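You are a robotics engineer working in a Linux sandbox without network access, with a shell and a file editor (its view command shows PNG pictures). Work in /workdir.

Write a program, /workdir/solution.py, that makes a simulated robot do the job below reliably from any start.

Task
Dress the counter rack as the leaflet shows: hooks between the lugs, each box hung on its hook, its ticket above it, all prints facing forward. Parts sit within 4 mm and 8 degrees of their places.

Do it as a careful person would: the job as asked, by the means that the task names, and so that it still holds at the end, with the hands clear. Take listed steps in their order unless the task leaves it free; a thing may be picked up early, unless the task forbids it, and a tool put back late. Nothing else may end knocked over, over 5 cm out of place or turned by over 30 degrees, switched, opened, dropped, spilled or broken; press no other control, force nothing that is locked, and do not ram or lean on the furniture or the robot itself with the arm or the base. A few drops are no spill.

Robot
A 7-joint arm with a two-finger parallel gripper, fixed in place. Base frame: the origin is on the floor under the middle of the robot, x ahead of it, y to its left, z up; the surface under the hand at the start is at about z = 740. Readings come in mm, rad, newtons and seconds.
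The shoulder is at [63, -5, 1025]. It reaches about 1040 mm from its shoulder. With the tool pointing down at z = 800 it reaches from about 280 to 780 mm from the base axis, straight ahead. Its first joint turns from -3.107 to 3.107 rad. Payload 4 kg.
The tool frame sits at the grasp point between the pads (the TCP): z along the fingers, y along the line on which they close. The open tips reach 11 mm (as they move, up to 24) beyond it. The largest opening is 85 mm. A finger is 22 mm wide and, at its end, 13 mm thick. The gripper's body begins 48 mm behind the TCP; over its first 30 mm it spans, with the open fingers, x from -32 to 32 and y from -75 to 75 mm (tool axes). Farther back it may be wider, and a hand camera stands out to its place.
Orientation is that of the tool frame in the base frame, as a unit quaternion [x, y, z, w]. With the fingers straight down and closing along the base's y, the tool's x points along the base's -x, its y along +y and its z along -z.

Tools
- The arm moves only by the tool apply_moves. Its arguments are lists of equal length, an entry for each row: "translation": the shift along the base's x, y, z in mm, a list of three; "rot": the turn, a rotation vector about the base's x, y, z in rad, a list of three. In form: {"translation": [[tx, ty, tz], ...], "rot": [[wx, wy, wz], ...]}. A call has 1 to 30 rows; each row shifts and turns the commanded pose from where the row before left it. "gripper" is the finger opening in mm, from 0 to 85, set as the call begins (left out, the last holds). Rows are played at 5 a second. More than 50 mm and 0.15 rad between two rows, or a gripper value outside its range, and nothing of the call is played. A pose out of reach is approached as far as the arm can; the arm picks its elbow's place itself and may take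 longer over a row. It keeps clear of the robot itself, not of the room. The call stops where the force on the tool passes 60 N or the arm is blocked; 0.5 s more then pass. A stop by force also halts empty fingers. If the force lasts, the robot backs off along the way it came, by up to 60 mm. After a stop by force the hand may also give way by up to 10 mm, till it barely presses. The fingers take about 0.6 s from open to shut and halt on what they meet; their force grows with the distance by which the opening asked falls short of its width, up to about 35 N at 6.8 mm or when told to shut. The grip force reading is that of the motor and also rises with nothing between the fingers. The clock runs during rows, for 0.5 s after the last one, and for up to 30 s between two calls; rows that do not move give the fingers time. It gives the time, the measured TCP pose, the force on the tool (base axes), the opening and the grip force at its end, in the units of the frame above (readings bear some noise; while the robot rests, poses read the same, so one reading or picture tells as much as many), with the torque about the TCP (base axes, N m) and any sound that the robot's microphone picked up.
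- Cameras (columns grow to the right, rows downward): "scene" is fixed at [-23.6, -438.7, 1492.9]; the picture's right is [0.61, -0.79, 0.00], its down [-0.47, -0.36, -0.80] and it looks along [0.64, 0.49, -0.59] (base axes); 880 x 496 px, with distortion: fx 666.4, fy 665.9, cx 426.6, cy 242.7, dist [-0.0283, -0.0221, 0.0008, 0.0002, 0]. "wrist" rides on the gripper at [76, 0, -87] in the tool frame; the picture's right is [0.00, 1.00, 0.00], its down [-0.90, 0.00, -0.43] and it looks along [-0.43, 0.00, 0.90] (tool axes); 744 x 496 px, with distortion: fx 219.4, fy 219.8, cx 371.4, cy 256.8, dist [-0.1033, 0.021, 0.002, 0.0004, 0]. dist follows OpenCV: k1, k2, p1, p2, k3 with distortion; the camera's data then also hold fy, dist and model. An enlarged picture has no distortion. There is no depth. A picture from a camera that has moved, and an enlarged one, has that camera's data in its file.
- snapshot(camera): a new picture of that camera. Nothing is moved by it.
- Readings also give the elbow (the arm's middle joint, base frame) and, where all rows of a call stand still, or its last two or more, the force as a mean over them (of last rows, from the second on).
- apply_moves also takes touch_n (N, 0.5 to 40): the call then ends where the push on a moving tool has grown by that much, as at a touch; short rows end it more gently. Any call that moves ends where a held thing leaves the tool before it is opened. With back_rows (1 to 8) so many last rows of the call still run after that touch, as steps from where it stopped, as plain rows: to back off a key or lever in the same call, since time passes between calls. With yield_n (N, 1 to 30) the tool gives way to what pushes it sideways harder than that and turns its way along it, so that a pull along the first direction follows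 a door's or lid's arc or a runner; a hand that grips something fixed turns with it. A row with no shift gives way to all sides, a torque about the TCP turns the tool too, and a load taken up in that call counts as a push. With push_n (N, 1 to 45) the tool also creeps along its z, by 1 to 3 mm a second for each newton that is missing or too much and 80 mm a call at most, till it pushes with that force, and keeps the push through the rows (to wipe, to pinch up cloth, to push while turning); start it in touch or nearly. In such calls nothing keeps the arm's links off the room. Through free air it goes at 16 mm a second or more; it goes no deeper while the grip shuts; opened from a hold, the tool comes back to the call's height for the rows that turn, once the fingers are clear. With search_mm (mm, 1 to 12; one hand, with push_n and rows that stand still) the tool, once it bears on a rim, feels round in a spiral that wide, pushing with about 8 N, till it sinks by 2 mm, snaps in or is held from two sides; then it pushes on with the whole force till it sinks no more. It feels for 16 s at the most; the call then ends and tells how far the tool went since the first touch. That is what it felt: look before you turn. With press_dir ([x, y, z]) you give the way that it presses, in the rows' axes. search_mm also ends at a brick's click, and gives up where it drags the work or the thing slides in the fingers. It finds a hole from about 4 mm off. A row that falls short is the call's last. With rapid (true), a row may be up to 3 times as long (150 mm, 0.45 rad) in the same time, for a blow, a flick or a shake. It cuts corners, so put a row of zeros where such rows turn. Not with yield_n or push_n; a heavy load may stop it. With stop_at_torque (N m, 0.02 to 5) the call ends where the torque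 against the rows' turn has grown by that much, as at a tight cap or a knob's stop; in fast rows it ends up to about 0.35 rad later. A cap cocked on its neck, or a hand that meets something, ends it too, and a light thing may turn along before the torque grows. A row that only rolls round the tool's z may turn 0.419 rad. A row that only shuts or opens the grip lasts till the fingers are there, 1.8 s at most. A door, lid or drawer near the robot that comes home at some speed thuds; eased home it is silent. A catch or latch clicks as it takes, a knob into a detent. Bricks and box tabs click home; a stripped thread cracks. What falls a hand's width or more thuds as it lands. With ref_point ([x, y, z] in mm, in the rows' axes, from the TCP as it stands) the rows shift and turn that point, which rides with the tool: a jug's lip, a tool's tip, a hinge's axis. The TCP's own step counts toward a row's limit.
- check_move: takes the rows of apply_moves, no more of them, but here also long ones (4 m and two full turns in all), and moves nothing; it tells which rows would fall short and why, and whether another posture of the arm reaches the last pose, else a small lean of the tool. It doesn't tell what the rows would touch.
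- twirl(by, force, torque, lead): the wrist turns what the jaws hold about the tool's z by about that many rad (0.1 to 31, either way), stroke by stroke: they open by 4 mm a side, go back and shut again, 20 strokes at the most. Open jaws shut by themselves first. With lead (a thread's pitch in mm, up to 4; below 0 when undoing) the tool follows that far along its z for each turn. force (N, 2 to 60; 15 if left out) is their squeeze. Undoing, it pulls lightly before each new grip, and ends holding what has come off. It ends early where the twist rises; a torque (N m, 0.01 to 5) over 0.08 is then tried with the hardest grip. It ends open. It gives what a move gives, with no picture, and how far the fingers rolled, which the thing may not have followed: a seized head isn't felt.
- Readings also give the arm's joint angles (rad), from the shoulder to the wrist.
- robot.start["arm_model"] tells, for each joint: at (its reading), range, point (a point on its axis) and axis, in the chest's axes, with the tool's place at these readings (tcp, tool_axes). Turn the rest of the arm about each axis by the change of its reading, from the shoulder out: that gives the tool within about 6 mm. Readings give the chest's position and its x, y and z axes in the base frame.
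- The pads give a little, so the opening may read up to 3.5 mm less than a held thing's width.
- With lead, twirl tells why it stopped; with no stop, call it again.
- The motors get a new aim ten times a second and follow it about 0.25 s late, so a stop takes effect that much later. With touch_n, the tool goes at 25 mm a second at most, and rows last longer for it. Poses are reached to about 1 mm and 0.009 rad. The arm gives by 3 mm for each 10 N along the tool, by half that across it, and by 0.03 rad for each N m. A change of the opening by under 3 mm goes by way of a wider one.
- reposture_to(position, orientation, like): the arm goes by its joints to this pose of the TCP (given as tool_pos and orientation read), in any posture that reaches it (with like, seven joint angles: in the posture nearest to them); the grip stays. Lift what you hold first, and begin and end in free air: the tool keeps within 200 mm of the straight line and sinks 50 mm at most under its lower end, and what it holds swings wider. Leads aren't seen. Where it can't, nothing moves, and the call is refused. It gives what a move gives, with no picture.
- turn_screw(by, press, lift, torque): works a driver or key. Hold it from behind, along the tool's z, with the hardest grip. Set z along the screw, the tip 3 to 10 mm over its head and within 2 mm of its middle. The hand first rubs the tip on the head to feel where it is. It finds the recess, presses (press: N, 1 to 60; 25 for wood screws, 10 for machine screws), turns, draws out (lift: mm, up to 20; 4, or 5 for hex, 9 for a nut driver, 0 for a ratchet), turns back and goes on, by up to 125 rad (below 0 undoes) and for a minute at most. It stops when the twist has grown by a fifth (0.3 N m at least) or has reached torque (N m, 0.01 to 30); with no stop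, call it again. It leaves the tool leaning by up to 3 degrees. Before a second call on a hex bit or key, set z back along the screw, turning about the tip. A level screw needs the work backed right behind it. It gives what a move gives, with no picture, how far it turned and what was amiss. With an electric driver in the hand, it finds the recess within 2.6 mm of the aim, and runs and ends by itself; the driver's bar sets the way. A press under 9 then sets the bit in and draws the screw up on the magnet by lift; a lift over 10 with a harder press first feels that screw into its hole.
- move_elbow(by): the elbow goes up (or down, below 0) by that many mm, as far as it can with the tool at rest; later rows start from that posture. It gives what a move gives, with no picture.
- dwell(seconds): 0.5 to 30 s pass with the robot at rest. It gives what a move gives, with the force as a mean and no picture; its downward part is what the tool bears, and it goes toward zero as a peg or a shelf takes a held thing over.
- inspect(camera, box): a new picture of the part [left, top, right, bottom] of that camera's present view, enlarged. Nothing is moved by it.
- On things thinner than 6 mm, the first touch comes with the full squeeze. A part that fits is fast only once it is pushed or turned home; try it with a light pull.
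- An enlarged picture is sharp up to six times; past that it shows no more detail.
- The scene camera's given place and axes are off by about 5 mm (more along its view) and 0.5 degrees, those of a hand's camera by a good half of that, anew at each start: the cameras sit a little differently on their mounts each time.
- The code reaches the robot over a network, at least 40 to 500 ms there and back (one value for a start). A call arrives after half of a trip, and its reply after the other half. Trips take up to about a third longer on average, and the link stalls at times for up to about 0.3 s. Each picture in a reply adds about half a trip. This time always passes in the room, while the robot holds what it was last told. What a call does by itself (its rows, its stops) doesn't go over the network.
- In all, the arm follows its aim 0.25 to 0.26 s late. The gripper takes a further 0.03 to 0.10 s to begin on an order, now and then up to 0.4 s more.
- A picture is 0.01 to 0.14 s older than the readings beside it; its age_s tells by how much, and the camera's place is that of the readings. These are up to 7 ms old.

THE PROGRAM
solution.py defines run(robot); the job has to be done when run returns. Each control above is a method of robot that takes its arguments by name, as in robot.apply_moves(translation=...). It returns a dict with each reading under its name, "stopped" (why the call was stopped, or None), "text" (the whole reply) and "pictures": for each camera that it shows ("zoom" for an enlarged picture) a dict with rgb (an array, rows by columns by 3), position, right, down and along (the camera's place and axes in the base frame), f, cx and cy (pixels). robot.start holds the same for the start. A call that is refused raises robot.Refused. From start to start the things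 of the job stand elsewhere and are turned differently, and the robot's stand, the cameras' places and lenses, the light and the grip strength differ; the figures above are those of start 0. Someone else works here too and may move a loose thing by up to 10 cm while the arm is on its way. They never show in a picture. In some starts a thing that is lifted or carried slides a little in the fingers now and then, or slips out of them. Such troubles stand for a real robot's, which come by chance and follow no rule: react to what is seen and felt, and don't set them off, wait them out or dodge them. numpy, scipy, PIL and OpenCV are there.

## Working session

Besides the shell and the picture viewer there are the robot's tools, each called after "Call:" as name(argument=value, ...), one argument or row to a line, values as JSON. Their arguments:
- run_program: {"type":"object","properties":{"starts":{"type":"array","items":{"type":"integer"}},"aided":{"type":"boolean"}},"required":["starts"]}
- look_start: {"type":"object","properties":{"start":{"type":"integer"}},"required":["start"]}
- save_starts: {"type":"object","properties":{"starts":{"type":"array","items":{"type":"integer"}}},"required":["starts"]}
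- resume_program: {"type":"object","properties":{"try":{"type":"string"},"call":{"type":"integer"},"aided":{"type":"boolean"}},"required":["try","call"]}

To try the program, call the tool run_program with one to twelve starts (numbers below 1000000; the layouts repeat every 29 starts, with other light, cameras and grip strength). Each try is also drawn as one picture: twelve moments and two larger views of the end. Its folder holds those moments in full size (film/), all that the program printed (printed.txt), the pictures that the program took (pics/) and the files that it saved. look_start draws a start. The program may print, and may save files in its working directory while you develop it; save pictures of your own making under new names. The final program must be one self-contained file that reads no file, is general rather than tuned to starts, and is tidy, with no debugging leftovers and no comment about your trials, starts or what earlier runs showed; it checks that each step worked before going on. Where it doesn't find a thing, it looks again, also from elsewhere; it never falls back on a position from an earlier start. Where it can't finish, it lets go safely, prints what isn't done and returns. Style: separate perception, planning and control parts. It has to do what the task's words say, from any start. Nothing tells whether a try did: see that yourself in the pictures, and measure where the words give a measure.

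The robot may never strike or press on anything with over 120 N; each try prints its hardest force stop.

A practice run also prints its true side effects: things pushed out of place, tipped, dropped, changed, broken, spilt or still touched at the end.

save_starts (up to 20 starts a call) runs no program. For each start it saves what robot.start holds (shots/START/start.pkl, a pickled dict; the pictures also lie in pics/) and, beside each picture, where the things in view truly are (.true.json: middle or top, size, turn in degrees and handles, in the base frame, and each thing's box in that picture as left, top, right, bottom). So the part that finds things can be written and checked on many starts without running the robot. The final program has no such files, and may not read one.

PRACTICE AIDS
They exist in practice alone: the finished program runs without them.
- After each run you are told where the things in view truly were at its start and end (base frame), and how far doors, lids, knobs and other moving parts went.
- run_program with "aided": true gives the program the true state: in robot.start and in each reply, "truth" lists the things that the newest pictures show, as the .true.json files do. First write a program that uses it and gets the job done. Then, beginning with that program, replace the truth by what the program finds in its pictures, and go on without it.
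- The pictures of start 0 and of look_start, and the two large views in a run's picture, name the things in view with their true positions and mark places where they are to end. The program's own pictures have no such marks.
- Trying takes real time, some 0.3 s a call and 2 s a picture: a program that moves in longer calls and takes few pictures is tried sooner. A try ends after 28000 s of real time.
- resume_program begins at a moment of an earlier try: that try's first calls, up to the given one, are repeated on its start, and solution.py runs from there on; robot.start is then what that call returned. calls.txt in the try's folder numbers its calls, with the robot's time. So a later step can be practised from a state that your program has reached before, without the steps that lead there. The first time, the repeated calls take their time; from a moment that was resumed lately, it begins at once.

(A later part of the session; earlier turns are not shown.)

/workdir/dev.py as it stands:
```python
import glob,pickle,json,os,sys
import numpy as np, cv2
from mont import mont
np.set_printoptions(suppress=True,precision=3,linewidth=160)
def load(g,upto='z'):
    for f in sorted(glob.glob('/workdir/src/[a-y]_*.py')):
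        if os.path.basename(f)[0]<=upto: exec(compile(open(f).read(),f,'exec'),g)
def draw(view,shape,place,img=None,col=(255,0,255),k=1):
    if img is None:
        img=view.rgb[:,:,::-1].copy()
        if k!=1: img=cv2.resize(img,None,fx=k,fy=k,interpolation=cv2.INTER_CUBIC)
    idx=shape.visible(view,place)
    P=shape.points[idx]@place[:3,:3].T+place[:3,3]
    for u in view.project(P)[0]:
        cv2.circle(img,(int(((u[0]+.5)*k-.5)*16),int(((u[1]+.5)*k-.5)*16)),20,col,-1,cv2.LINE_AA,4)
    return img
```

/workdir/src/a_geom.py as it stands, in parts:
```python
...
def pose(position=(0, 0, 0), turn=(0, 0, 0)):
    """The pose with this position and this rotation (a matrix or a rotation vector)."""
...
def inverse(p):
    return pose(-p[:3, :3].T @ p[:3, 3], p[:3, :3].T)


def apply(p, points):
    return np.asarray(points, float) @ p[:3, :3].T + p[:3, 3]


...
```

```bash
cd /workdir && ls runs/010_start5 | head -80 && cut -c1-260 runs/010_start5/log.txt | head -120
```

```text
calls.txt
film
film.png
log.txt
o001_rack.jpg
o002_rack.jpg
o003_rack.jpg
o007_hook0_before.jpg
o008_hook0_shut.jpg
o009_hook0_lifted.jpg
o010_hook0_over.jpg
o010_seat.jpg
o011_hook0_done.jpg
o012_hook1_before.jpg
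o013_hook1_shut.jpg
o014_hook1_lifted.jpg
o015_hook1_over.jpg
o015_seat.jpg
o016_hook1_done.jpg
o017_hook2_before.jpg
o018_hook2_shut.jpg
o019_hook2_lifted.jpg
o020_hook2_over.jpg
o020_seat.jpg
o021_hook2_done.jpg
o022_red_before.jpg
o023_red_shut.jpg
o024_red_lifted.jpg
o025_red_ahead.jpg
o026_red_done.jpg
o027_green_before.jpg
o028_green_shut.jpg
o029_green_lifted.jpg
o030_green_ahead.jpg
o031_green_done.jpg
o032_blue_before.jpg
o033_blue_shut.jpg
o034_blue_lifted.jpg
o035_blue_ahead.jpg
o036_blue_done.jpg
o037_ticket_before.jpg
o038_ticket_shut.jpg
o039_ticket_lifted.jpg
o040_slot.jpg
o040_ticket_over.jpg
o041_ticket_near.jpg
o042_ticket_done.jpg
o043_ticket_before.jpg
o044_ticket_shut.jpg
o045_ticket_lifted.jpg
o046_slot.jpg
o046_ticket_over.jpg
o047_ticket_near.jpg
o048_ticket_done.jpg
o049_ticket_before.jpg
o050_ticket_shut.jpg
o051_ticket_lifted.jpg
o052_slot.jpg
o052_ticket_over.jpg
o053_ticket_near.jpg
o054_ticket_done.jpg
pics
printed.txt
solution.py
views.pkl
    swing t=3.5 at [ 594.    35.6 1008.5] miss [-0.26 -0.18  0.31] 0.002 F [ 0.2 -0.5 -0.3] gap 85.4 [ 0.26  0.58  0.    1.24  0.36  1.37 -1.74] 
    picture 1 f=369.4
    swing t=16.1 at [ 594.8  -46.  1008.1] miss [ 0.11  0.28 -0.04] 0.006 F [-0.2 -0.1  0.1] gap 85.4 [-0.29  0.59  0.    1.23 -0.35  1.38  1.76] 
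    picture 2 f=369.5
    swing t=23.7 at [ 639.9   -4.4 1008.4] miss [0.31 0.62 0.26] 0.004 F [ 1.  -0.7  0.1] gap 85.4 [-0.01  0.44  0.    1.48 -0.01  0.87  0.02] 
    picture 3 f=555.6
calib [1.6  2.65 5.88] [-4.37  0.4   3.54] 1.0 [691.4   -5.15 740.06] -89.9614142471503
calib [1.37 1.69 5.62] [-6.74  0.79  4.83] 0.9685589519650655 [691.44  -5.16 740.06] -90.04779877787011
  rack pic 1 at [691.44  -5.16 740.06] rot [  0.     0.   -90.05]
  rack pic 2 at [691.44  -5.16 740.06] rot [  0.     0.   -90.05]
  rack pic 3 at [691.44  -5.16 740.06] rot [  0.     0.   -90.05]
    move t=26.8 at [ 639.6   -5.4 1040.5] miss [-0.2 -1.   0.5] 0.004 F [-0.4  0.8  0.2] gap 85.4  
    swing t=30.1 at [ 527.2  296.6 1056.5] miss [0.23 0.2  0.3 ] 0.002 F [ 0.1 -0.3  0.3] gap 85.4 [ 0.7   0.37  0.    1.45  0.3   1.03 -0.82] 
    picture 4 f=219.4
    swing t=35.1 at [ 486.5   -3.5 1056. ] miss [-0.16 -0.   -0.21] 0.006 F [ 0.1 -0.4 -0.2] gap 85.4 [-0.02  0.02  0.    1.89 -0.01  0.83  0.02] 
    picture 5 f=219.4
    swing t=39.8 at [ 566.1 -283.8 1056.2] miss [-0.24 -0.23 -0.08] 0.002 F [-0.1  0.7  0.5] gap 85.4 [-0.64  0.42  0.    1.37 -0.27  1.04  0.74] 
    picture 6 f=219.4
    swing t=44.9 at [ 619.3  230.1 1040. ] miss [-0.03  0.39  0.  ] 0.006 F [ 0.5  0.3 -0.3] gap 85.4 [ 0.36  0.45  0.    1.36 -0.07  0.95  0.17] 
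    move t=47.0 at [619.5 228.8 885.4] miss [ 0.17 -0.91 -0.44] 0.007 F [ 0.4 -0.8  0.1] gap 85.4  
    grip t=48.8 at [619.8 228.9 885.6] miss [0. 0. 0.] 0.000 F [ 0.1  -0.07 -0.07] gap 44.1 44 
    picture 7 f=1073.9
  hook0 before pic 7 at [627.92 234.09 796.1 ] rot [ -0.21  -0.13 -60.62] support 0.97 n 124 x [ 0.3 -0.   0.1] [-0.21 -0.13  0.38]
  TRUE before [([547.0, 314.0, 787.0], -61.0), ([574.0, 267.0, 787.0], -61.0), ([600.0, 219.0, 787.0], -61.0)]
    move t=51.4 at [619.9 229.6 856.5] miss [0.43 0.27 0.57] 0.007 F [-0.3  0.1  0.7] gap 44.6  
    move t=53.0 at [618.5 229.  825. ] miss [-0.97 -0.33 -0.93] 0.007 F [ 0.6  1.  -0.1] gap 44.1  
    move t=53.9 at [619.5 229.4 826.3] miss [0.03 0.07 0.37] 0.006 F [ 0.1  0.1 -0.1] gap 44.4  
    move t=54.9 at [619.6 229.5 825.4] miss [ 0.13  0.17 -0.53] 0.007 F [-0.7 -0.4 -0.3] gap 44.4  
    move t=55.8 at [619.6 229.4 826.7] miss [0.13 0.07 0.77] 0.005 F [-0.5  0.1  0.6] gap 44.4  
    move t=56.7 at [619.8 229.4 825.3] miss [ 0.33  0.07 -0.63] 0.005 F [ 0.6 -0.5 -0.1] gap 44.4  
    move t=57.7 at [619.6 229.3 826.5] miss [ 0.13 -0.03  0.57] 0.007 F [0.8 0.  0.3] gap 44.4  
    grip t=59.2 at [619.5 229.3 826.4] miss [0. 0. 0.] 0.000 F [-0.05 -0.1   0.13] gap 26.0 0 
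    grip t=60.6 at [619.5 229.3 826.4] miss [0. 0. 0.] 0.000 F [ 0.28 -0.3   0.  ] gap 26.0 0 
    picture 8 f=818.9
  hook0 shut pic 8 at [628.42 233.56 794.3 ] rot [  1.81  -0.23 -60.71] support 0.95 n 119 x [ 0.47 -0.37 -1.75] [ 2.02 -0.15 -0.07]
  TRUE in hand [-35.26  -0.75  28.29] at [600.0, 219.0, 787.0] -61.0 0 gap 26.0 t 61.8
    move t=64.0 at [619.7 229.  877.1] miss [ 0.2 -0.3  0.7] 0.002 F [-0.1  0.7  0.1] gap 26.0  
    picture 9 f=818.9
  hook0 lifted pic 9 at [628.18 233.21 843.4 ] rot [  3.17  -0.32 -61.  ] support 0.97 n 115 x [ 0.42 -0.5  -2.61] [ 3.4  -0.25 -0.33]
  TRUE in hand [-35.09  -0.08  28.31] at [600.0, 218.0, 837.0] -61.0 0 gap 26.0 t 65.2
    move t=67.6 at [ 620.1  229.7 1040.1] miss [1.1 0.9 0.1] 0.002 F [0.  0.4 0.1] gap 26.0  
    swing t=69.6 at [ 681.6   84.6 1040.3] miss [ 0.33 -0.39  0.3 ] 0.003 F [0.5 1.  0.6] gap 26.0 [ 0.15  0.54  0.    1.19  0.04  1.08 -0.16] 
    move t=70.7 at [ 680.8   84.9 1003.9] miss [-0.47 -0.09 -0.15] 0.002 F [-1.4 -0.3  0.7] gap 26.0  
    picture 10 f=1012.5
  hook0 over pic 10 at [689.72  85.09 967.88] rot [  1.8    1.05 -89.71] support 0.89 n 185 x [-0.03 -0.06 -2.57] [1.85 0.98 0.28]
  TRUE in hand [-35.93   0.18  34.19] at [658.0, 85.0, 960.0] -89.0 2 gap 26.0 t 71.9
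  seat pic 10 at [691.51  84.83 925.53] rot [  0.01   0.   -90.02] support 0.91 n 149 x [ 0.01 -0.01 -0.03] [0.01 0.   0.03]
    move t=73.9 at [681.8  86.3 985.8] miss [-0.14  0.98 -0.07] 0.004 F [ 0.9 -0.1 -2. ] gap 26.0 {'touch_n': 4} 
    move t=74.9 at [683.8  84.5 985. ] miss [-0.14 -0.82  0.13] 0.005 F [-0.8  0.3  0.8] gap 26.0  
    move t=75.8 at [684.2  85.  985. ] miss [ 0.26 -0.32  0.13] 0.010 F [-1.2  0.7  0.3] gap 26.0  
    move t=76.7 at [683.5  85.4 984.5] miss [-0.44  0.08 -0.37] 0.007 F [-2.5 -0.1 -0.9] gap 26.0  
    move t=77.6 at [683.5  85.6 984.7] miss [-0.44  0.28 -0.17] 0.004 F [-2.3 -0.2 -0.9] gap 26.0  
    move t=78.6 at [683.7  86.1 985.6] miss [-0.24  0.78  0.73] 0.004 F [-2.6  0.3 -1.2] gap 26.0  
    move t=82.0 at [683.5  84.4 961.2] miss [-0.44 -0.92  0.83] 0.004 F [-3.6 -0.2  1.3] gap 26.0 {'touch_n': 4} 
  hook at [ 0.9  -0.41 -0.66]
    grip t=83.5 at [685.   84.  960.5] miss [0. 0. 0.] 0.000 F [-0.41  0.09 -0.04] gap 44.7 45 
    move t=84.8 at [ 684.2   84.3 1005.2] miss [-0.8  0.3 -0.3] 0.002 F [ 0.4  0.1 -1.7] gap 44.7  
    picture 11 f=1157.2
  hook0 done pic 11 at [691.    83.99 925.1 ] rot [  1.32   0.33 -90.23] support 0.94 n 200 x [ 0.85 -0.52 -0.46] [ 1.32  0.32 -0.19]
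    move t=87.6 at [ 684.    84.4 1040.3] miss [-0.3  0.1  0.3] 0.000 F [-0.2 -0.8 -0.1] gap 44.7  
    swing t=90.1 at [ 593.6  276.8 1039.4] miss [ 0.27 -0.91 -0.6 ] 0.004 F [0.9 0.3 0.6] gap 44.7 [ 0.47  0.44  0.    1.38 -0.02  0.94  0.04] 
    move t=92.8 at [594.1 278.2 886.7] miss [0.77 0.49 0.86] 0.004 F [-0.2  0.2  0.9] gap 44.7  
    grip t=94.2 at [593.4 279.  886.7] miss [0. 0. 0.] 0.000 F [ 0.24 -0.01  0.13] gap 44.7 44 
    picture 12 f=1085.1
  hook1 before pic 12 at [601.38 281.24 796.1 ] rot [ -0.2    0.1  -61.21] support 0.98 n 124 x [ 0.84 -0.89  0.1 ] [-0.2   0.1  -0.21]
  TRUE before [([547.0, 314.0, 787.0], -61.0), ([574.0, 267.0, 787.0], -61.0), ([659.0, 84.0, 916.0], -90.0)]
    move t=97.0 at [593.6 276.2 855.8] miss [ 0.72 -0.37 -0.14] 0.002 F [-0.4 -0.1  0. ] gap 44.7  
    move t=98.4 at [592.6 277.2 825.8] miss [-0.28  0.63 -0.14] 0.005 F [-0.9 -0.1 -0.5] gap 44.7  
    move t=99.4 at [592.5 277.2 826.1] miss [-0.38  0.63  0.16] 0.005 F [-0.4 -0.4 -0.4] gap 44.7  
    move t=100.3 at [593.  276.1 826.3] miss [ 0.12 -0.47  0.36] 0.010 F [ 0.3 -0.7 -0.3] gap 44.7  
    move t=101.2 at [593.1 276.3 826.1] miss [ 0.22 -0.27  0.16] 0.008 F [ 0.1 -0.4  0. ] gap 44.7  
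    move t=102.2 at [592.6 277.1 824.7] miss [-0.28  0.53 -1.24] 0.007 F [-0.3 -0.4  1.4] gap 44.7  
    move t=103.1 at [593.  275.9 826.3] miss [ 0.12 -0.67  0.36] 0.008 F [ 0.2 -0.3  0. ] gap 44.7  
    grip t=104.9 at [592.9 275.8 826.6] miss [0. 0. 0.] 0.000 F [-0.02 -0.15  0.51] gap 25.8 0 
    grip t=106.2 at [592.9 275.8 826.6] miss [0. 0. 0.] 0.000 F [-0.06  0.09  0.52] gap 25.8 0 
    picture 13 f=818.2
  hook1 shut pic 13 at [600.69 279.59 793.29] rot [ -2.2    0.17 -61.34] support 0.96 n 105 x [ 1.1  -0.75 -3.23] [-2.02  0.12 -0.16]
  TRUE in hand [-34.95   0.41  27.47] at [574.0, 265.0, 788.0] -62.0 1 gap 25.8 t 107.4
    move t=109.6 at [593.1 275.9 876.7] miss [0.2 0.1 0.1] 0.007 F [-0.2 -0.1 -0.7] gap 25.8  
    picture 14 f=818.2
  hook1 lifted pic 14 at [601.62 279.67 843.19] rot [  0.61  -0.69 -61.52] support 0.87 n 157 x [ 1.05 -0.63 -3.09] [ 1.18 -0.69 -0.33]
  TRUE in hand [-34.71   0.24  27.55] at [574.0, 265.0, 838.0] -62.0 1 gap 25.8 t 110.8
    move t=113.2 at [ 593.4  276.3 1039.5] miss [ 0.3  0.4 -0.5] 0.003 F [ 0.9 -0.2 -1.3] gap 25.8  
    swing t=115.6 at [ 679.8   -3.5 1039.5] miss [-0.59  1.45 -0.5 ] 0.006 F [-0.8 -0.5 -0.3] gap 0.2 [-0.02  0.5   0.    1.29 -0.02  0.98  0.03] the held thing left the tool; the commanded pose is now the measured one heard: thud
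    move t=116.9 at [ 679.9   -4.7 1003.8] miss [-0.49  0.25 -0.21] 0.005 F [0.3 0.2 0.9] gap 0.2  
    picture 15 f=991.4
  hook1 over pic 15 at [689.28  -4.66 970.54] rot [ -0.25   0.03 -90.  ] support 0.00 n 2 x [0. 0. 0.] [0. 0. 0.]
  TRUE in hand [-51.91 -87.52  75.37] at [659.0, 84.0, 916.0] -90.0 1 gap 0.2 t 118.2
  seat pic 15 at [691.53  -5.03 925.53] rot [  0.01   0.   -90.01] support 0.98 n 145 x [-0.13  0.09 -0.03] [0.01 0.   0.03]
    move t=120.2 at [680.7  -5.4 983. ] miss [ 0.31 -0.45 -0.01] 0.008 F [-0.1 -0.3  1. ] gap 0.2 {'touch_n': 4} 
    move t=121.2 at [682.9  -4.7 982.8] miss [0.51 0.25 0.79] 0.005 F [ 0.4 -0.2 -0.4] gap 0.2  
    move t=122.1 at [681.8  -5.4 981.6] miss [-0.59 -0.45 -0.41] 0.006 F [-0.2 -0.5  0.2] gap 0.2  
    move t=123.0 at [682.5  -4.  981.7] miss [ 0.11  0.95 -0.31] 0.007 F [-1.   0.4 -0.6] gap 0.2  
    move t=124.0 at [682.9  -5.3 982.6] miss [ 0.51 -0.35  0.59] 0.005 F [ 0.  -1.2 -0.6] gap 0.2  
    move t=124.9 at [682.2  -4.8 981.6] miss [-0.19  0.15 -0.41] 0.005 F [ 0.3 -0.7  0.3] gap 0.2  
    move t=128.3 at [682.4  -4.4 956.9] miss [ 0.01  0.55 -0.61] 0.005 F [0.4 0.4 0.3] gap 0.2 {'touch_n': 4} 
  hook at [-0.53 -0.16 -2.16]
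    grip t=130.0 at [682.3  -4.2 957. ] miss [0. 0. 0.] 0.000 F [0.04 0.15 0.17] gap 44.8 45 
    move t=131.4 at [ 681.9   -4.4 1002.1] miss [-0.4 -0.2  0.1] 0.000 F [ 0.   0.2 -0.4] gap 44.8  
    picture 16 f=1117.6
  hook1 done pic 16 at [690.54  -5.77 925.38] rot [  2.66  -0.85 -89.56] support 0.31 n 171 x [ 0.61 -0.9  -0.18] [ 2.66 -0.83  0.51]
    move t=134.2 at [ 681.9   -4.5 1040.3] miss [-0.1 -0.1  0.3] 0.000 F [-0.6  0.7 -0.2] gap 44.8  
    swing t=136.7 at [ 566.2  325.1 1040. ] miss [-0.13  0.39  0.  ] 0.006 F [0.  0.2 0.8] gap 44.8 [ 0.58  0.44  0.    1.38  0.04  0.94 -0.09] 
    move t=138.7 at [567.1 323.7 886. ] miss [ 0.77 -1.01  0.16] 0.009 F [-0.8 -0.9  0.1] gap 44.8  
    grip t=140.1 at [567.  323.8 886.5] miss [0. 0. 0.] 0.000 F [ 0.05  0.25 -0.2 ] gap 44.8 44 
    picture 17 f=1083.9
  hook2 before pic 17 at [574.14 327.54 795.99] rot [ -0.17   0.31 -61.64] support 1.00 n 124 x [ 1.41 -1.45 -0.01] [-0.17  0.31 -0.64]
  TRUE before [([547.0, 313.0, 787.0], -61.0), ([690.0, 196.0, 753.0], 132.0), ([659.0, 84.0, 916.0], -90.0)]
    move t=142.8 at [565.4 323.  855.3] miss [-0.21  0.07 -0.53] 0.005 F [ 0.4 -0.4  1. ] gap 44.8  
    move t=144.2 at [565.6 324.7 826.1] miss [-0.01  1.77  0.27] 0.005 F [ 0.1 -0.7  0.7] gap 44.8  
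    move t=145.2 at [565.3 321.3 826.2] miss [-0.31 -1.63  0.37] 0.005 F [0.3 0.9 0.4] gap 44.8  
    move t=146.2 at [565.6 323.1 825.2] miss [-0.01  0.17 -0.63] 0.004 F [ 0.1 -0.7 -0.4] gap 44.8  
    move t=147.1 at [565.5 323.2 826.2] miss [-0.11  0.27  0.37] 0.004 F [0.  1.2 0.2] gap 44.8  
    grip t=148.6 at [565.8 323.3 826. ] miss [0. 0. 0.] 0.000 F [ 0.09 -0.1   0.2 ] gap 25.6 0 
    grip t=149.9 at [565.8 323.3 826.1] miss [0. 0. 0.] 0.000 F [ 0.24  0.06 -0.19] gap 25.6 0 
    picture 18 f=825.4
  hook2 shut pic 18 at [575.32 327.71 794.65] rot [  2.59   0.61 -61.46] support 0.92 n 119 x [ 0.21 -0.01 -1.21] [2.41 0.35 0.18]
  TRUE in hand [-34.52  -0.19  28.  ] at [547.0, 313.0, 787.0] -61.0 1 gap 25.6 t 151.2
    move t=153.3 at [565.8 322.8 875.7] miss [ 0.  -0.5 -0.4] 0.003 F [ 0.   0.2 -0.2] gap 25.6  
    picture 19 f=825.4
```

```bash
cd /workdir && for s in 1 2 3 4 5 6 7 8; do echo "== $s"; grep -E "TRUE in hand|TROUBLE|left the tool|heard|no posture|lifted pic|over pic|ahead pic" runs/010_start$s/log.txt | awk '/lifted pic|over pic|ahead pic/{tag=$1" "$2; next} /TRUE in hand/{ if(tag!=""){ sub(/ at .*gap/," gap"); sub(/ *TRUE in hand/,""); printf "%s%s | ", tag, $0; if (tag ~ /over|ahead/) printf "\n"; tag=""}; next} {print "\n   !!", substr($0,1,60), "...", substr($0,length($0)-90)}' | tr -s ' '; done 2>&1 | cut -c1-220
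```

```text
== 1
hook0 lifted [-34.49 -0.04 27.17] gap 26.0 t 77.3 | hook0 over [-33.76 0.29 27.42] gap 26.0 t 83.9 | 
hook1 lifted [-34.04 -0.28 26.98] gap 25.9 t 122.5 | hook1 over [-34.13 0.13 28. ] gap 25.9 t 130.0 | 
hook2 lifted [-34.07 -0.31 28.18] gap 26.0 t 170.5 | hook2 over [-34.11 0.02 28.05] gap 26.0 t 178.8 | 
red lifted [-6.89 -0.4 23.78] gap 53.3 t 214.2 | red ahead [-6.72 0.07 24.08] gap 53.3 t 223.2 | 
green lifted [-3.5 -0.62 17.14] gap 49.3 t 262.4 | green ahead [-3.76 -0.27 16.99] gap 49.3 t 275.0 | 
blue lifted [0.34 0.5 9.19] gap 51.4 t 312.9 | blue ahead [-0.08 0.74 -6.48] gap 51.9 t 321.2 | 

 !! move t=340.4 at [611.7 256.3 993.8] miss [ 0.67 0.08 -7 ... -7.84] 0.004 F [ 0.2 -0.1 0.2] gap 67.6 heard: thud stops so far: 6, the hardest at 69 N
ticket lifted [-2.78 0.36 17.23] gap 54.0 t 365.5 | ticket over [-3.02 -0.53 17.57] gap 54.0 t 374.8 | 
ticket lifted [-5.23 0.16 16.35] gap 53.7 t 416.2 | ticket over [-5.08 0.08 16.65] gap 53.7 t 424.4 | 
ticket lifted [-3.21 0.01 16.84] gap 54.3 t 465.4 | ticket over [-3.56 -0.16 16.63] gap 54.3 t 473.7 | 
== 2
hook0 lifted [-33.94 0.01 26.91] gap 26.2 t 84.6 | hook0 over [-34.71 0.25 29.95] gap 26.2 t 93.4 | 
hook1 lifted [-35.89 0.36 26.7 ] gap 25.8 t 134.8 | hook1 over [-35.05 0.23 26.88] gap 25.8 t 143.6 | 
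hook2 lifted [-35.28 -0.39 27.41] gap 26.2 t 192.3 | hook2 over [-35.5 0.31 27.02] gap 26.2 t 201.8 | 
red lifted [-6.44 0.29 20.78] gap 52.6 t 249.8 | red ahead [-8.47 -0.33 24.26] gap 52.6 t 261.2 | 
green lifted [-3.48 0.18 16.59] gap 48.6 t 310.4 | green ahead [-4.23 0.07 17.25] gap 48.6 t 321.1 | 
blue lifted [-1.3 0.8 8.87] gap 50.9 t 368.9 | blue ahead [-2.07 -0.04 9.54] gap 50.9 t 379.6 | 
ticket lifted [-5.98 0.05 15.49] gap 53.9 t 428.0 | ticket over [-7.85 -0.16 19.45] gap 53.9 t 439.3 | 
ticket lifted [-4.67 -0.39 17.73] gap 54.0 t 488.6 | ticket over [-5.29 0.18 17.22] gap 54.0 t 498.6 | 
ticket lifted [-4.42 -0.09 15.33] gap 54.0 t 546.9 | ticket over [-4.88 0.55 15.16] gap 54.0 t 556.5 | 

 !! TROUBLE no posture ... TROUBLE no posture
== 3
hook0 lifted [-34.47 -0.33 28.2 ] gap 25.9 t 68.4 | 
 !! move t=73.1 at [ 385. 435. 1033.] miss [-0.73 0.04 29. ... stopped in row 2: the held thing left the tool; the commanded pose is now the measured one
hook0 over [-107.84 58.71 255.46] gap 0.3 t 74.2 | 
hook1 lifted [-34.85 -0.19 28.31] gap 26.0 t 109.8 | hook1 over [-34.7 0.2 28.21] gap 26.0 t 116.6 | 
hook2 lifted [-35.63 0.17 27.41] gap 26.2 t 152.7 | hook2 over [-36.57 -0.07 35.07] gap 26.2 t 160.2 | 
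red lifted [-6.32 0.05 21.64] gap 53.1 t 195.2 | red ahead [-7.34 0.24 25.16] gap 53.1 t 204.0 | 

 !! no posture ... no posture
blue lifted [ 0.19 0.54 12.09] gap 51.2 t 241.1 | blue ahead [-0.27 0.06 11.03] gap 51.2 t 253.8 | 
ticket lifted [-6.09 -0.28 15.61] gap 54.0 t 288.2 | ticket over [-6.39 0.15 16.06] gap 54.0 t 298.2 | 

 !! grip t=308.1 at [390.1 438.6 970.5] miss [0. 0. 0.] 0.00 ... 0 F [-0.13 -0.06 0.06] gap 71.6 72 heard: thud, thud stops so far: 1, the hardest at 62 N
ticket lifted [-4.17 -0.22 15.98] gap 54.1 t 334.2 | ticket over [-7.36 0.07 21.85] gap 54.1 t 343.2 | 
ticket lifted [-3.5 -0.51 15.61] gap 54.4 t 378.6 | ticket over [-3.45 -0.1 16.55] gap 54.4 t 388.1 | 

 !! TROUBLE no posture ... TROUBLE no posture
== 4
hook0 lifted [-32.72 0.06 27.12] gap 25.9 t 63.3 | hook0 over [-32.69 -0.29 27.15] gap 25.9 t 70.5 | 
hook1 lifted [-33.07 0.05 28.14] gap 25.8 t 106.8 | hook1 over [-33.52 0.48 27.42] gap 25.8 t 114.2 | 

 !! TROUBLE no posture ... TROUBLE no posture
== 5
hook0 lifted [-35.09 -0.08 28.31] gap 26.0 t 65.2 | hook0 over [-35.93 0.18 34.19] gap 26.0 t 71.9 | 
hook1 lifted [-34.71 0.24 27.55] gap 25.8 t 110.8 | 
 !! swing t=115.6 at [ 679.8 -3.5 1039.5] miss [-0.59 1.4 ... 0.03] the held thing left the tool; the commanded pose is now the measured one heard: thud
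hook1 over [-51.91 -87.52 75.37] gap 0.2 t 118.2 | 
hook2 lifted [-34.2 -0.42 28.12] gap 25.6 t 154.6 | hook2 over [-34.71 0.5 28.02] gap 25.6 t 162.4 | 

 !! grip t=172.8 at [676.6 -94.1 973.4] miss [0. 0. 0.] 0.00 ... at [676.6 -94.1 973.4] miss [0. 0. 0.] 0.000 F [-0.05 0.02 0.14] gap 45.1 45 heard: thud
red lifted [-5.91 1.36 21.51] gap 53.2 t 202.9 | red ahead [-8.73 0.21 27.63] gap 53.2 t 213.5 | 
green lifted [-4.01 0.59 17.59] gap 49.4 t 258.8 | green ahead [-4.48 -0.48 17.45] gap 49.4 t 272.0 | 
blue lifted [-1.54 -0.31 9.18] gap 51.0 t 310.3 | blue ahead [-3.01 -0.24 12.77] gap 51.0 t 319.3 | 
ticket lifted [-5.96 0.17 16.35] gap 54.1 t 358.8 | ticket over [-6.67 -0.57 15.95] gap 54.1 t 367.6 | 
ticket lifted [-2.71 -0.29 18.64] gap 54.0 t 407.6 | ticket over [-2.3 0.07 18.53] gap 54.0 t 415.9 | 

 !! move t=429.1 at [ 683.9 -5.7 1021.2] miss [ 0. -0.8 ... 683.9 -5.7 1021.2] miss [ 0. -0.8 0.6] 0.000 F [-0.4 0.4 0.3] gap 71.8 heard: thud
ticket lifted [-1.11 -0.29 18.4 ] gap 54.0 t 455.0 | ticket over [-1.46 0.31 17.6 ] gap 54.0 t 462.7 | 

 !! grip t=474.7 at [689.6 -94.3 970.7] miss [0. 0. 0.] 0.00 ... at [689.6 -94.3 970.7] miss [0. 0. 0.] 0.000 F [-0.15 0.25 -0.02] gap 72.0 72 heard: thud

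 !! TROUBLE no posture ... TROUBLE no posture
== 6
hook0 lifted [-38.66 -0.17 25.57] gap 26.0 t 73.8 | hook0 over [-38.07 0.5 25.65] gap 26.0 t 81.4 | 

 !! grip t=90.9 at [525.4 369.5 973.6] miss [0. 0. 0.] 0.000 ... at [525.4 369.5 973.6] miss [0. 0. 0.] 0.000 F [ 0.21 -0.37 0.07] gap 45.2 45 heard: thud
hook1 lifted [-36.7 -0.1 25.94] gap 26.0 t 115.3 | hook1 over [-37.22 -0.82 26.19] gap 26.0 t 122.9 | 

 !! grip t=133.7 at [587.6 301.9 959.6] miss [0. 0. 0.] 0.00 ... at [587.6 301.9 959.6] miss [0. 0. 0.] 0.000 F [-0.1 -0.12 -0.11] gap 45.2 45 heard: thud
hook2 lifted [-36.38 -0.46 26.57] gap 26.2 t 159.1 | hook2 over [-36.88 0.21 29.58] gap 26.2 t 168.0 | 

 !! grip t=177.7 at [651.3 239.3 975.5] miss [0. 0. 0.] 0.00 ... at [651.3 239.3 975.5] miss [0. 0. 0.] 0.000 F [ 0.04 -0.05 0.11] gap 45.2 45 heard: thud
red lifted [-8.87 0.2 20.29] gap 53.1 t 202.9 | 
 !! swing t=208.3 at [ 500.5 260.6 1057.1] miss [ 32.61 -52 ... 0.19] the held thing left the tool; the commanded pose is now the measured one heard: thud
red ahead [-71.85 142.64 66.13] gap 0.0 t 211.5 | 
green lifted [-7.18 -0.37 16.37] gap 49.3 t 251.8 | green ahead [-6.72 0.17 16.29] gap 49.3 t 263.1 | 
blue lifted [-1.06 -0.13 8.73] gap 51.6 t 305.6 | blue ahead [-2.53 0. 9.18] gap 51.6 t 320.5 | 
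ticket lifted [-7.15 0.09 15.66] gap 54.0 t 353.0 | ticket over [-8.6 0.28 19.28] gap 54.0 t 361.5 | 

 !! grip t=371.8 at [524.8 369.5 977. ] miss [0. 0. 0.] 0.00 ... at [524.8 369.5 977. ] miss [0. 0. 0.] 0.000 F [ 0.03 -0.17 0.14] gap 72.2 72 heard: thud
ticket lifted [-5.56 -0.5 16.53] gap 53.8 t 397.1 | ticket over [-5.81 0.6 16.45] gap 53.8 t 404.8 | 

 !! grip t=415.3 at [589.6 306.3 975. ] miss [0. 0. 0.] 0.00 ... at [589.6 306.3 975. ] miss [0. 0. 0.] 0.000 F [-0.06 0.17 -0.15] gap 72.0 72 heard: thud
ticket lifted [-5.86 0.12 16.26] gap 54.1 t 438.5 | ticket over [-5.8 0.2 16.35] gap 54.1 t 445.9 | 

 !! grip t=455.4 at [652.6 239.6 974.4] miss [0. 0. 0.] 0.00 ... at [652.6 239.6 974.4] miss [0. 0. 0.] 0.000 F [ 0.11 -0.08 -0.08] gap 72.0 72 heard: thud
== 7
hook0 lifted [-34.69 0.51 27.63] gap 26.0 t 84.7 | hook0 over [-35.22 -0.07 27.18] gap 26.0 t 94.0 | 
hook1 lifted [-34.24 0.12 27.15] gap 26.0 t 137.4 | hook1 over [-34.94 0.4 27.17] gap 26.0 t 146.9 | 

 !! TROUBLE no posture ... TROUBLE no posture
== 8
hook0 lifted [-35.77 -0.27 28.76] gap 25.9 t 69.8 | hook0 over [-35.92 -0.25 27.78] gap 25.9 t 75.7 | 
hook1 lifted [-35.41 0.48 27.67] gap 26.1 t 106.7 | hook1 over [-35.44 0.14 27.02] gap 26.1 t 112.9 | 

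 !! grip t=121.6 at [ 476.8 -481.3 973.6] miss [0. 0. 0.] 0 ... [ 476.8 -481.3 973.6] miss [0. 0. 0.] 0.000 F [-0.11 0.07 0.17] gap 44.8 45 heard: thud
hook2 lifted [-35.47 -0.16 27.11] gap 26.1 t 142.6 | hook2 over [-34.97 0.21 27.56] gap 26.1 t 149.4 | 
red lifted [-6.96 -0.35 21.03] gap 53.4 t 185.3 | red ahead [-6.56 -0.07 20.78] gap 53.4 t 196.8 | 
green lifted [-3.8 0.76 16.92] gap 49.4 t 232.6 | green ahead [-4.09 0.06 16.78] gap 49.4 t 242.4 | 
blue lifted [-0.63 0.43 8.67] gap 51.0 t 273.4 | blue ahead [-0.85 -0.08 8.57] gap 51.0 t 281.9 | 
ticket lifted [-3.25 0.08 17.18] gap 54.2 t 316.6 | ticket over [-3.72 -0.15 16.83] gap 54.2 t 323.5 | 
ticket lifted [-4.22 0.14 16.27] gap 53.9 t 356.6 | ticket over [-4.12 -0.05 16.27] gap 53.9 t 363.9 | 

 !! grip t=373.6 at [ 483. -487.7 971.9] miss [0. 0. 0.] 0 ... [ 483. -487.7 971.9] miss [0. 0. 0.] 0.000 F [ 0.11 -0.01 -0.08] gap 72.1 72 heard: thud
ticket lifted [ 0.24 0.44 12.27] gap 54.0 t 403.2 | ticket over [ 0.79 0.28 12.03] gap 54.0 t 410.5 | 

 !! grip t=420.2 at [ 415.5 -550. 964. ] miss [0. 0. 0.] 0 ... ] 0.000 F [-0.03 -0.12 0.08] gap 71.9 72 heard: thud stops so far: 4, the hardest at 80 N
```

```bash
cd /workdir && ls runs/010_start6/film; cat runs/010_start6/printed.txt | head -20; python3 mont.py tmp/m.jpg 3 1800 runs/010_start6/o007* runs/010_start6/o008* runs/010_start6/o010_hook* runs/010_start5/o007* runs/010_start5/o010_hook* runs/010_start5/o011* runs/010_start8/o015_hook* runs/010_start8/o016* runs/010_start3/o011* ; ls -la tmp/m.jpg; cat mont.py
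```

```text
00_0s.png
01_38s.png
02_63s.png
03_79s.png
04_102s.png
05_128s.png
06_162s.png
07_202s.png
08_251s.png
09_303s.png
10_379s.png
11_467s.png
-rw-r--r-- 1 agent agent 2541823 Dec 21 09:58 tmp/m.jpg
import sys,cv2,numpy as np
def mont(ims,cols,out,w=None):
    ims=[cv2.imread(i) if isinstance(i,str) else i for i in ims]
    if w: ims=[cv2.resize(i,(w,int(i.shape[0]*w/i.shape[1])),interpolation=cv2.INTER_AREA if w<i.shape[1] else cv2.INTER_CUBIC) for i in ims]
    H=max(i.shape[0] for i in ims);W=max(i.shape[1] for i in ims)
    R=(len(ims)+cols-1)//cols
    o=np.zeros((R*H,cols*W,3),np.uint8)
    for k,i in enumerate(ims):
        o[k//cols*H:k//cols*H+i.shape[0],k%cols*W:k%cols*W+i.shape[1]]=i
    cv2.imwrite(out,o)
if __name__=='__main__':
    mont(sys.argv[4:],int(sys.argv[2]),sys.argv[1],int(sys.argv[3]) or None)
```

```bash
cd /workdir && python3 mont.py tmp/m.jpg 3 620 runs/010_start6/o007* runs/010_start6/o008* runs/010_start6/o010_hook* runs/010_start5/o007* runs/010_start5/o010_hook* runs/010_start5/o011* runs/010_start8/o015_hook* runs/010_start8/o016* runs/010_start3/o011* ; ls -la tmp/m.jpg
```

```text
-rw-r--r-- 1 agent agent 505348 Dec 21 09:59 tmp/m.jpg
```

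View /workdir/tmp/m.jpg

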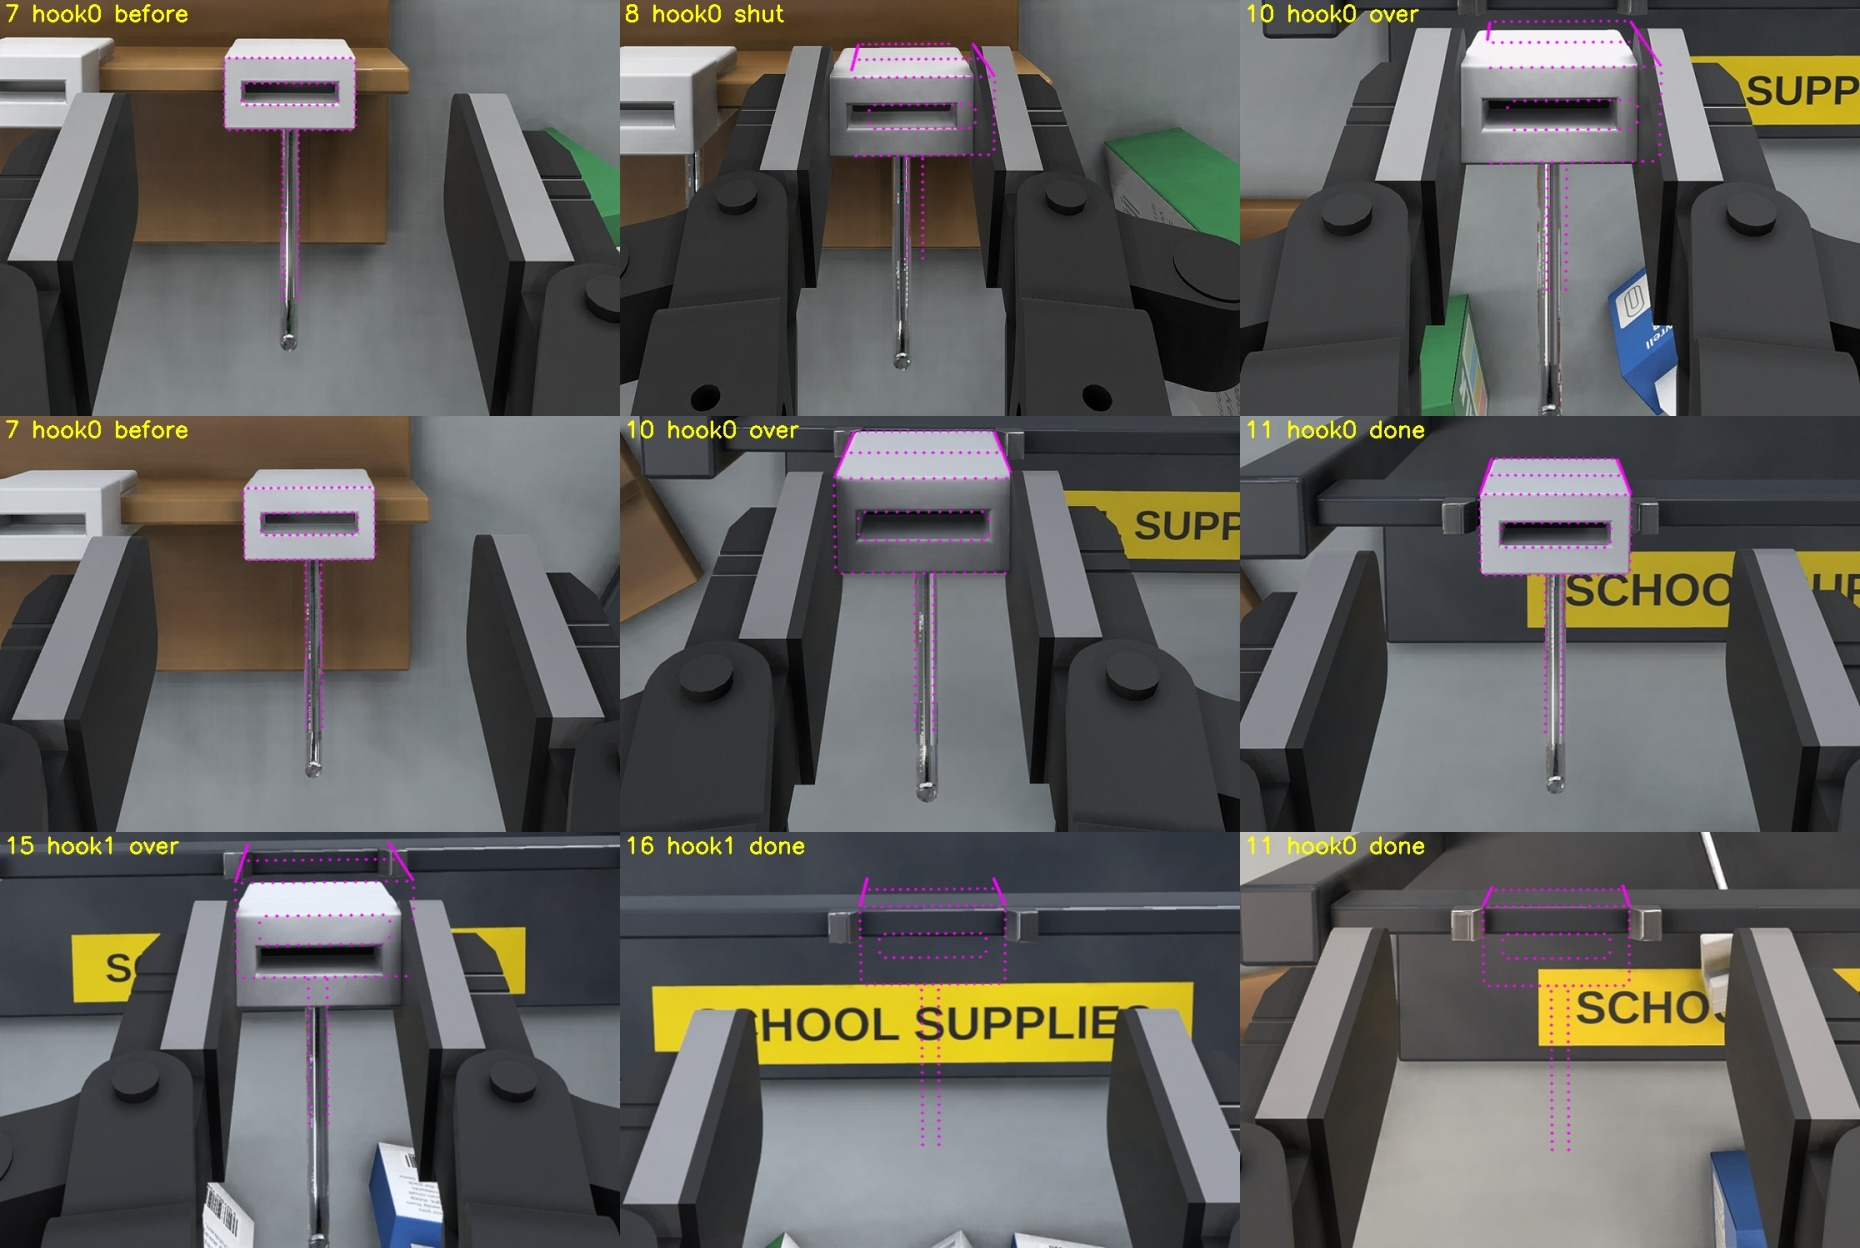

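```bash
cd /workdir && for s in 1 2 3 4 5 6 7 8; do grep calib runs/010_start$s/log.txt | cut -c1-120; done; python3 mont.py tmp/m.jpg 3 620 runs/010_start6/o00[123]* runs/010_start8/o00[123]*; ls -la tmp/m.jpg
```

```text
calib [-3.13 -2.68  1.78] [ 0.21 -3.27  0.32] 1.0 [597.59 378.86 740.02] -44.98487379376216
calib [-3.92 -1.94  1.29] [ 2.15 -1.34  1.12] 0.967032967032967 [597.64 378.87 740.02] -45.02798327862468
calib [ 1.   -0.15  2.48] [0.84 0.75 2.21] 1.0 [456.5  450.4  740.02] -44.850169837087655
calib [-0.27  0.56  1.95] [2.9  3.89 3.55] 0.9625850340136054 [456.62 450.43 740.02] -44.94144902500259
calib [ 0.47 -1.28  0.56] [-1.42  0.38 -1.65] 1.0 [457.02 379.02 740.01] -45.043624058546506
calib [ 0.95 -1.63 -0.11] [-2.24 -1.05 -2.65] 0.9713322091062394 [456.85 379.22 740.  ] -44.9487474565317
calib [ 1.54 -3.46 -2.53] [3.47 1.22 1.5 ] 1.0 [ 295.65 -640.11  739.98] -179.95798879143422
calib [ 1.57 -3.5  -3.2 ] [3.51 1.38 1.42] 0.9559800664451827 [ 295.55 -640.23  739.97] -179.9756824659217
calib [1.6  2.65 5.88] [-4.37  0.4   3.54] 1.0 [691.4   -5.15 740.06] -89.9614142471503
calib [1.37 1.69 5.62] [-6.74  0.79  4.83] 0.9685589519650655 [691.44  -5.16 740.06] -90.04779877787011
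calib [-1.46  1.58 -3.06] [-1.99 -1.34  0.57] 0.6742424242424242 [593.46 308.99 739.97] -45.167128178574586
calib [-4.    1.23 -3.83] [-3.31  5.05  0.62] 0.5742154368108566 [593.48 308.97 739.96] -45.11684460089086
calib [0.38 0.02 2.92] [-2.68 -0.27  2.  ] 1.0 [641.72 195.82 740.03] -90.08796057691391
calib [-0.99  0.17  2.14] [-2.5   3.21  3.34] 0.9683219178082192 [641.56 195.74 740.02] -90.14123413348545
calib [-1.55  1.26 -2.53] [-0.03 -1.36 -0.16] 1.0 [ 485.97 -491.61  739.97] -134.8862030259752
calib [-2.39  1.37 -3.56] [ 0.39  1.03 -0.39] 0.9490229396771452 [ 485.99 -491.73  739.96] -134.85674047911604
-rw-r--r-- 1 agent agent 389635 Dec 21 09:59 tmp/m.jpg
```

View /workdir/tmp/m.jpg

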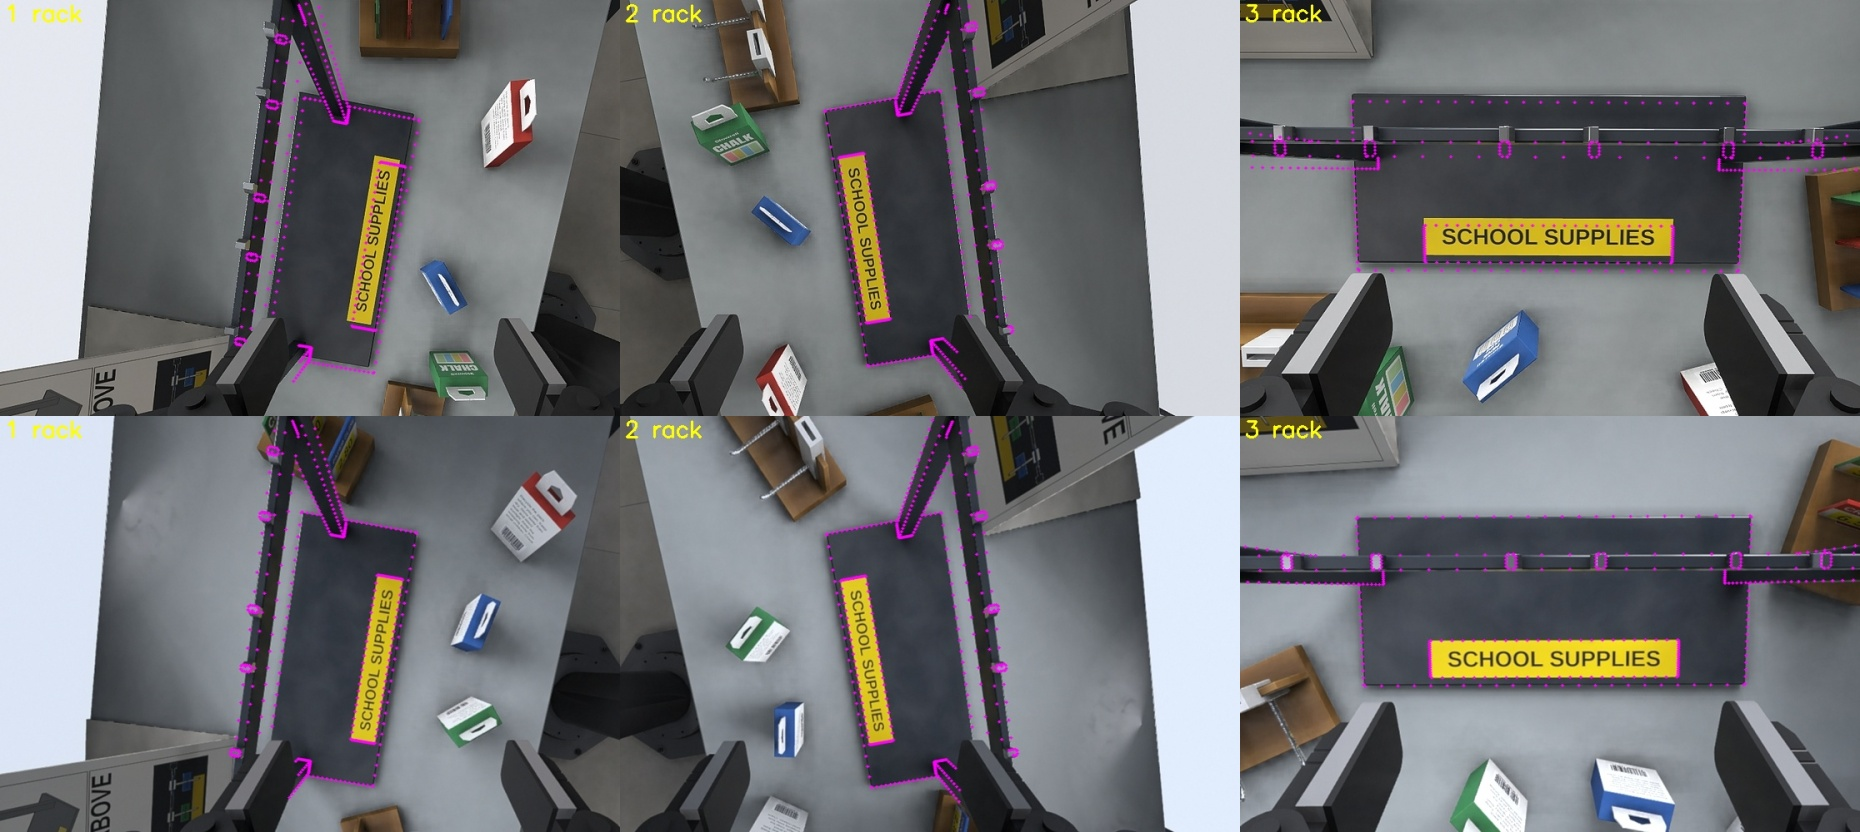

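```bash
cd /workdir && cat > tmp/f1.py <<'E'
import sys; sys.path.insert(0,'/workdir')
from dev import *; load(globals())
s=pickle.load(open('shots/0/start.pkl','rb'))
print(s['arm_model']); print(s['text'][:600]); print([k for k in s])
rows={}
for n in range(29):
    T=[]
    for f in glob.glob(f'shots/{n}/pics/*.true.json'):
        d=json.load(open(f)); T+= d if isinstance(d,list) else d.get('things',d.get('truth'))
    r=[t for t in T if t['name']=='counter rack']
    if not r: print(n,'no rack'); continue
    R=pose(r[0]['centre'],[0,0,np.radians(r[0]['yaw'])])@pose((0,22.5,-95))
    s=pickle.load(open(f'shots/{n}/start.pkl','rb'))
    rows.setdefault('cam',[]).append([*apply(inverse(R),s['pictures']['scene']['position']),0])
    rows.setdefault('base',[]).append([*apply(inverse(R),(0,0,740)),-r[0]['yaw']])
    rows.setdefault('tool',[]).append([*apply(inverse(R),s['tool_pos']),0])
    for t in T:
        if 'centre' in t: rows.setdefault(t['name']+str(t.get('size')),[]).append([*apply(inverse(R),t['centre']),(t.get('yaw',0)-r[0]['yaw']+180)%360-180])
for k,v in rows.items():
    v=np.array(v); print(k,len(v),v.min(0).round(),v.max(0).round())
E
python3 tmp/f1.py; tail -30 runs/010_start2/calls.txt | cut -c1-200 | head -5
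```

```text
{'at': [0.57439, 0.51993, -0.15464, 1.26117, 0.07837, 1.36572, 2.41676], 'range': [[-3.05433, 3.05433], [-2.19911, 2.19911], [-3.05433, 3.05433], [0.03491, 2.53073], [-3.05433, 3.05433], [-2.04204, 2.04204], [-3.05433, 3.05433]], 'point': [[60.0, 0.0, -128.4], [62.9, -4.5, 0.0], [154.1, 46.9, 182.6], [237.8, 108.5, 365.6], [386.4, 248.7, 323.8], [463.9, 317.6, 302.2], [463.9, 317.7, 134.8]], 'axis': [[0.0, 0.0, 1.0], [-0.5433, 0.8396, 0.0], [-0.4171, -0.2699, -0.8678], [-0.649, 0.7569, 0.0766], [-0.733, -0.6491, 0.2032], [-0.663, 0.7486, 0.0], [-0.0004, -0.0003, 1.0]], 'slides': [False, False, False, False, False, False, False], 'tcp': [463.9, 317.8, -7.3], 'tool_axes': [[-1.0, 0.0, -0.0004], [0.0, 1.0, 0.0003], [0.0004, 0.0003, -1.0]]}
t: 0.0
tool_pos: [463.9, 317.9, 1017.5]
orientation: [0.0, 1.0, 0.0, 0.0]
contact_force: [0.5, -1.1, -0.6]
wrist_torque: [0.01, 0.01, 0.03]
finger_gap: 85.1
grasp_force: 0.0
joint angles: [0.574, 0.52, -0.155, 1.262, 0.079, 1.365, 2.417]
elbow: [236.9, 109.1, 1391.2]
chest position: [0.1, 0.1, 1024.7]
chest axes: [[1.0, 0.0, 0.0], [0.0, 1.0, 0.0], [0.0, 0.0, 1.0]]
['stopped', 'text', 't', 'tool_pos', 'orientation', 'contact_force', 'wrist_torque', 'finger_gap', 'grasp_force', 'joint angles', 'elbow', 'chest position', 'chest axes', 'pictures', 'arm_model']
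0 no rack
1 no rack
7 no rack
8 no rack
9 no rack
10 no rack
11 no rack
14 no rack
16 no rack
17 no rack
20 no rack
21 no rack
24 no rack
25 no rack
27 no rack
28 no rack
cam 13 [-939. -717.  672.    0.] [ 886. -308. 1124.    0.]
base 13 [-205. -741.    0.   45.] [ 295. -591.    0.  180.]
tool 13 [-222. -313.  273.    0.] [ 216. -123.  372.    0.]
display hook[26.0, 78.0, 51.0] 78 [-349. -218.   47.  -39.] [-140.  -80.   47.   29.]
crayon box[54.0, 18.0, 114.0] 26 [  44. -223.   57. -107.] [ 257. -114.   57.  148.]
hook ticket[54.0, 3.0, 50.0] 78 [ 211. -166.   30.  -29.] [298.  84.  30.  32.]
chalk box[50.0, 22.0, 106.0] 26 [-144. -232.   53. -105.] [  86. -144.   53.  150.]
paper clip box[52.0, 22.0, 88.0] 26 [ -34. -231.   44. -139.] [ 151. -142.   44.   97.]
hook holder[160.0, 75.0, 56.0] 16 [-293. -180.   28.  -39.] [-197. -102.   28.   22.]
number two tile[34.0, 6.0, 62.0] 2 [-482. -211.   36.    0.] [-482. -211.   36.    0.]
number one tile[34.0, 6.0, 62.0] 2 [-508. -139.   36.    0.] [-508. -139.   36.    0.]
counter rack[310.0, 135.0, 191.0] 26 [  0. -22.  95.   0.] [  0. -22.  95.   0.]
number five tile[34.0, 6.0, 62.0] 2 [-534. -211.   36.    0.] [-534. -211.   36.    0.]
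ticket holder[70.0, 110.0, 18.0] 12 [ 252. -129.    9.  -25.] [278.  32.   9.  14.]
pen carton[150.0, 42.0, 17.0] 4 [ 489. -226.    8.   84.] [ 490. -226.    8.   84.]
311 531.5 s apply_moves
312 532.8 s apply_moves
313 533.9 s apply_moves
314 535.1 s apply_moves
315 536.3 s apply_moves
```

```bash
cd /workdir && ls shots/8/pics; python3 mont.py tmp/m.jpg 3 620 shots/{4,8,9,10,14,17}/pics/*scene.png; ls -la tmp/m.jpg
```

```text
000_scene.json
000_scene.png
000_scene.true.json
000_wrist.json
000_wrist.png
000_wrist.true.json
-rw-r--r-- 1 agent agent 348448 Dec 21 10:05 tmp/m.jpg
```

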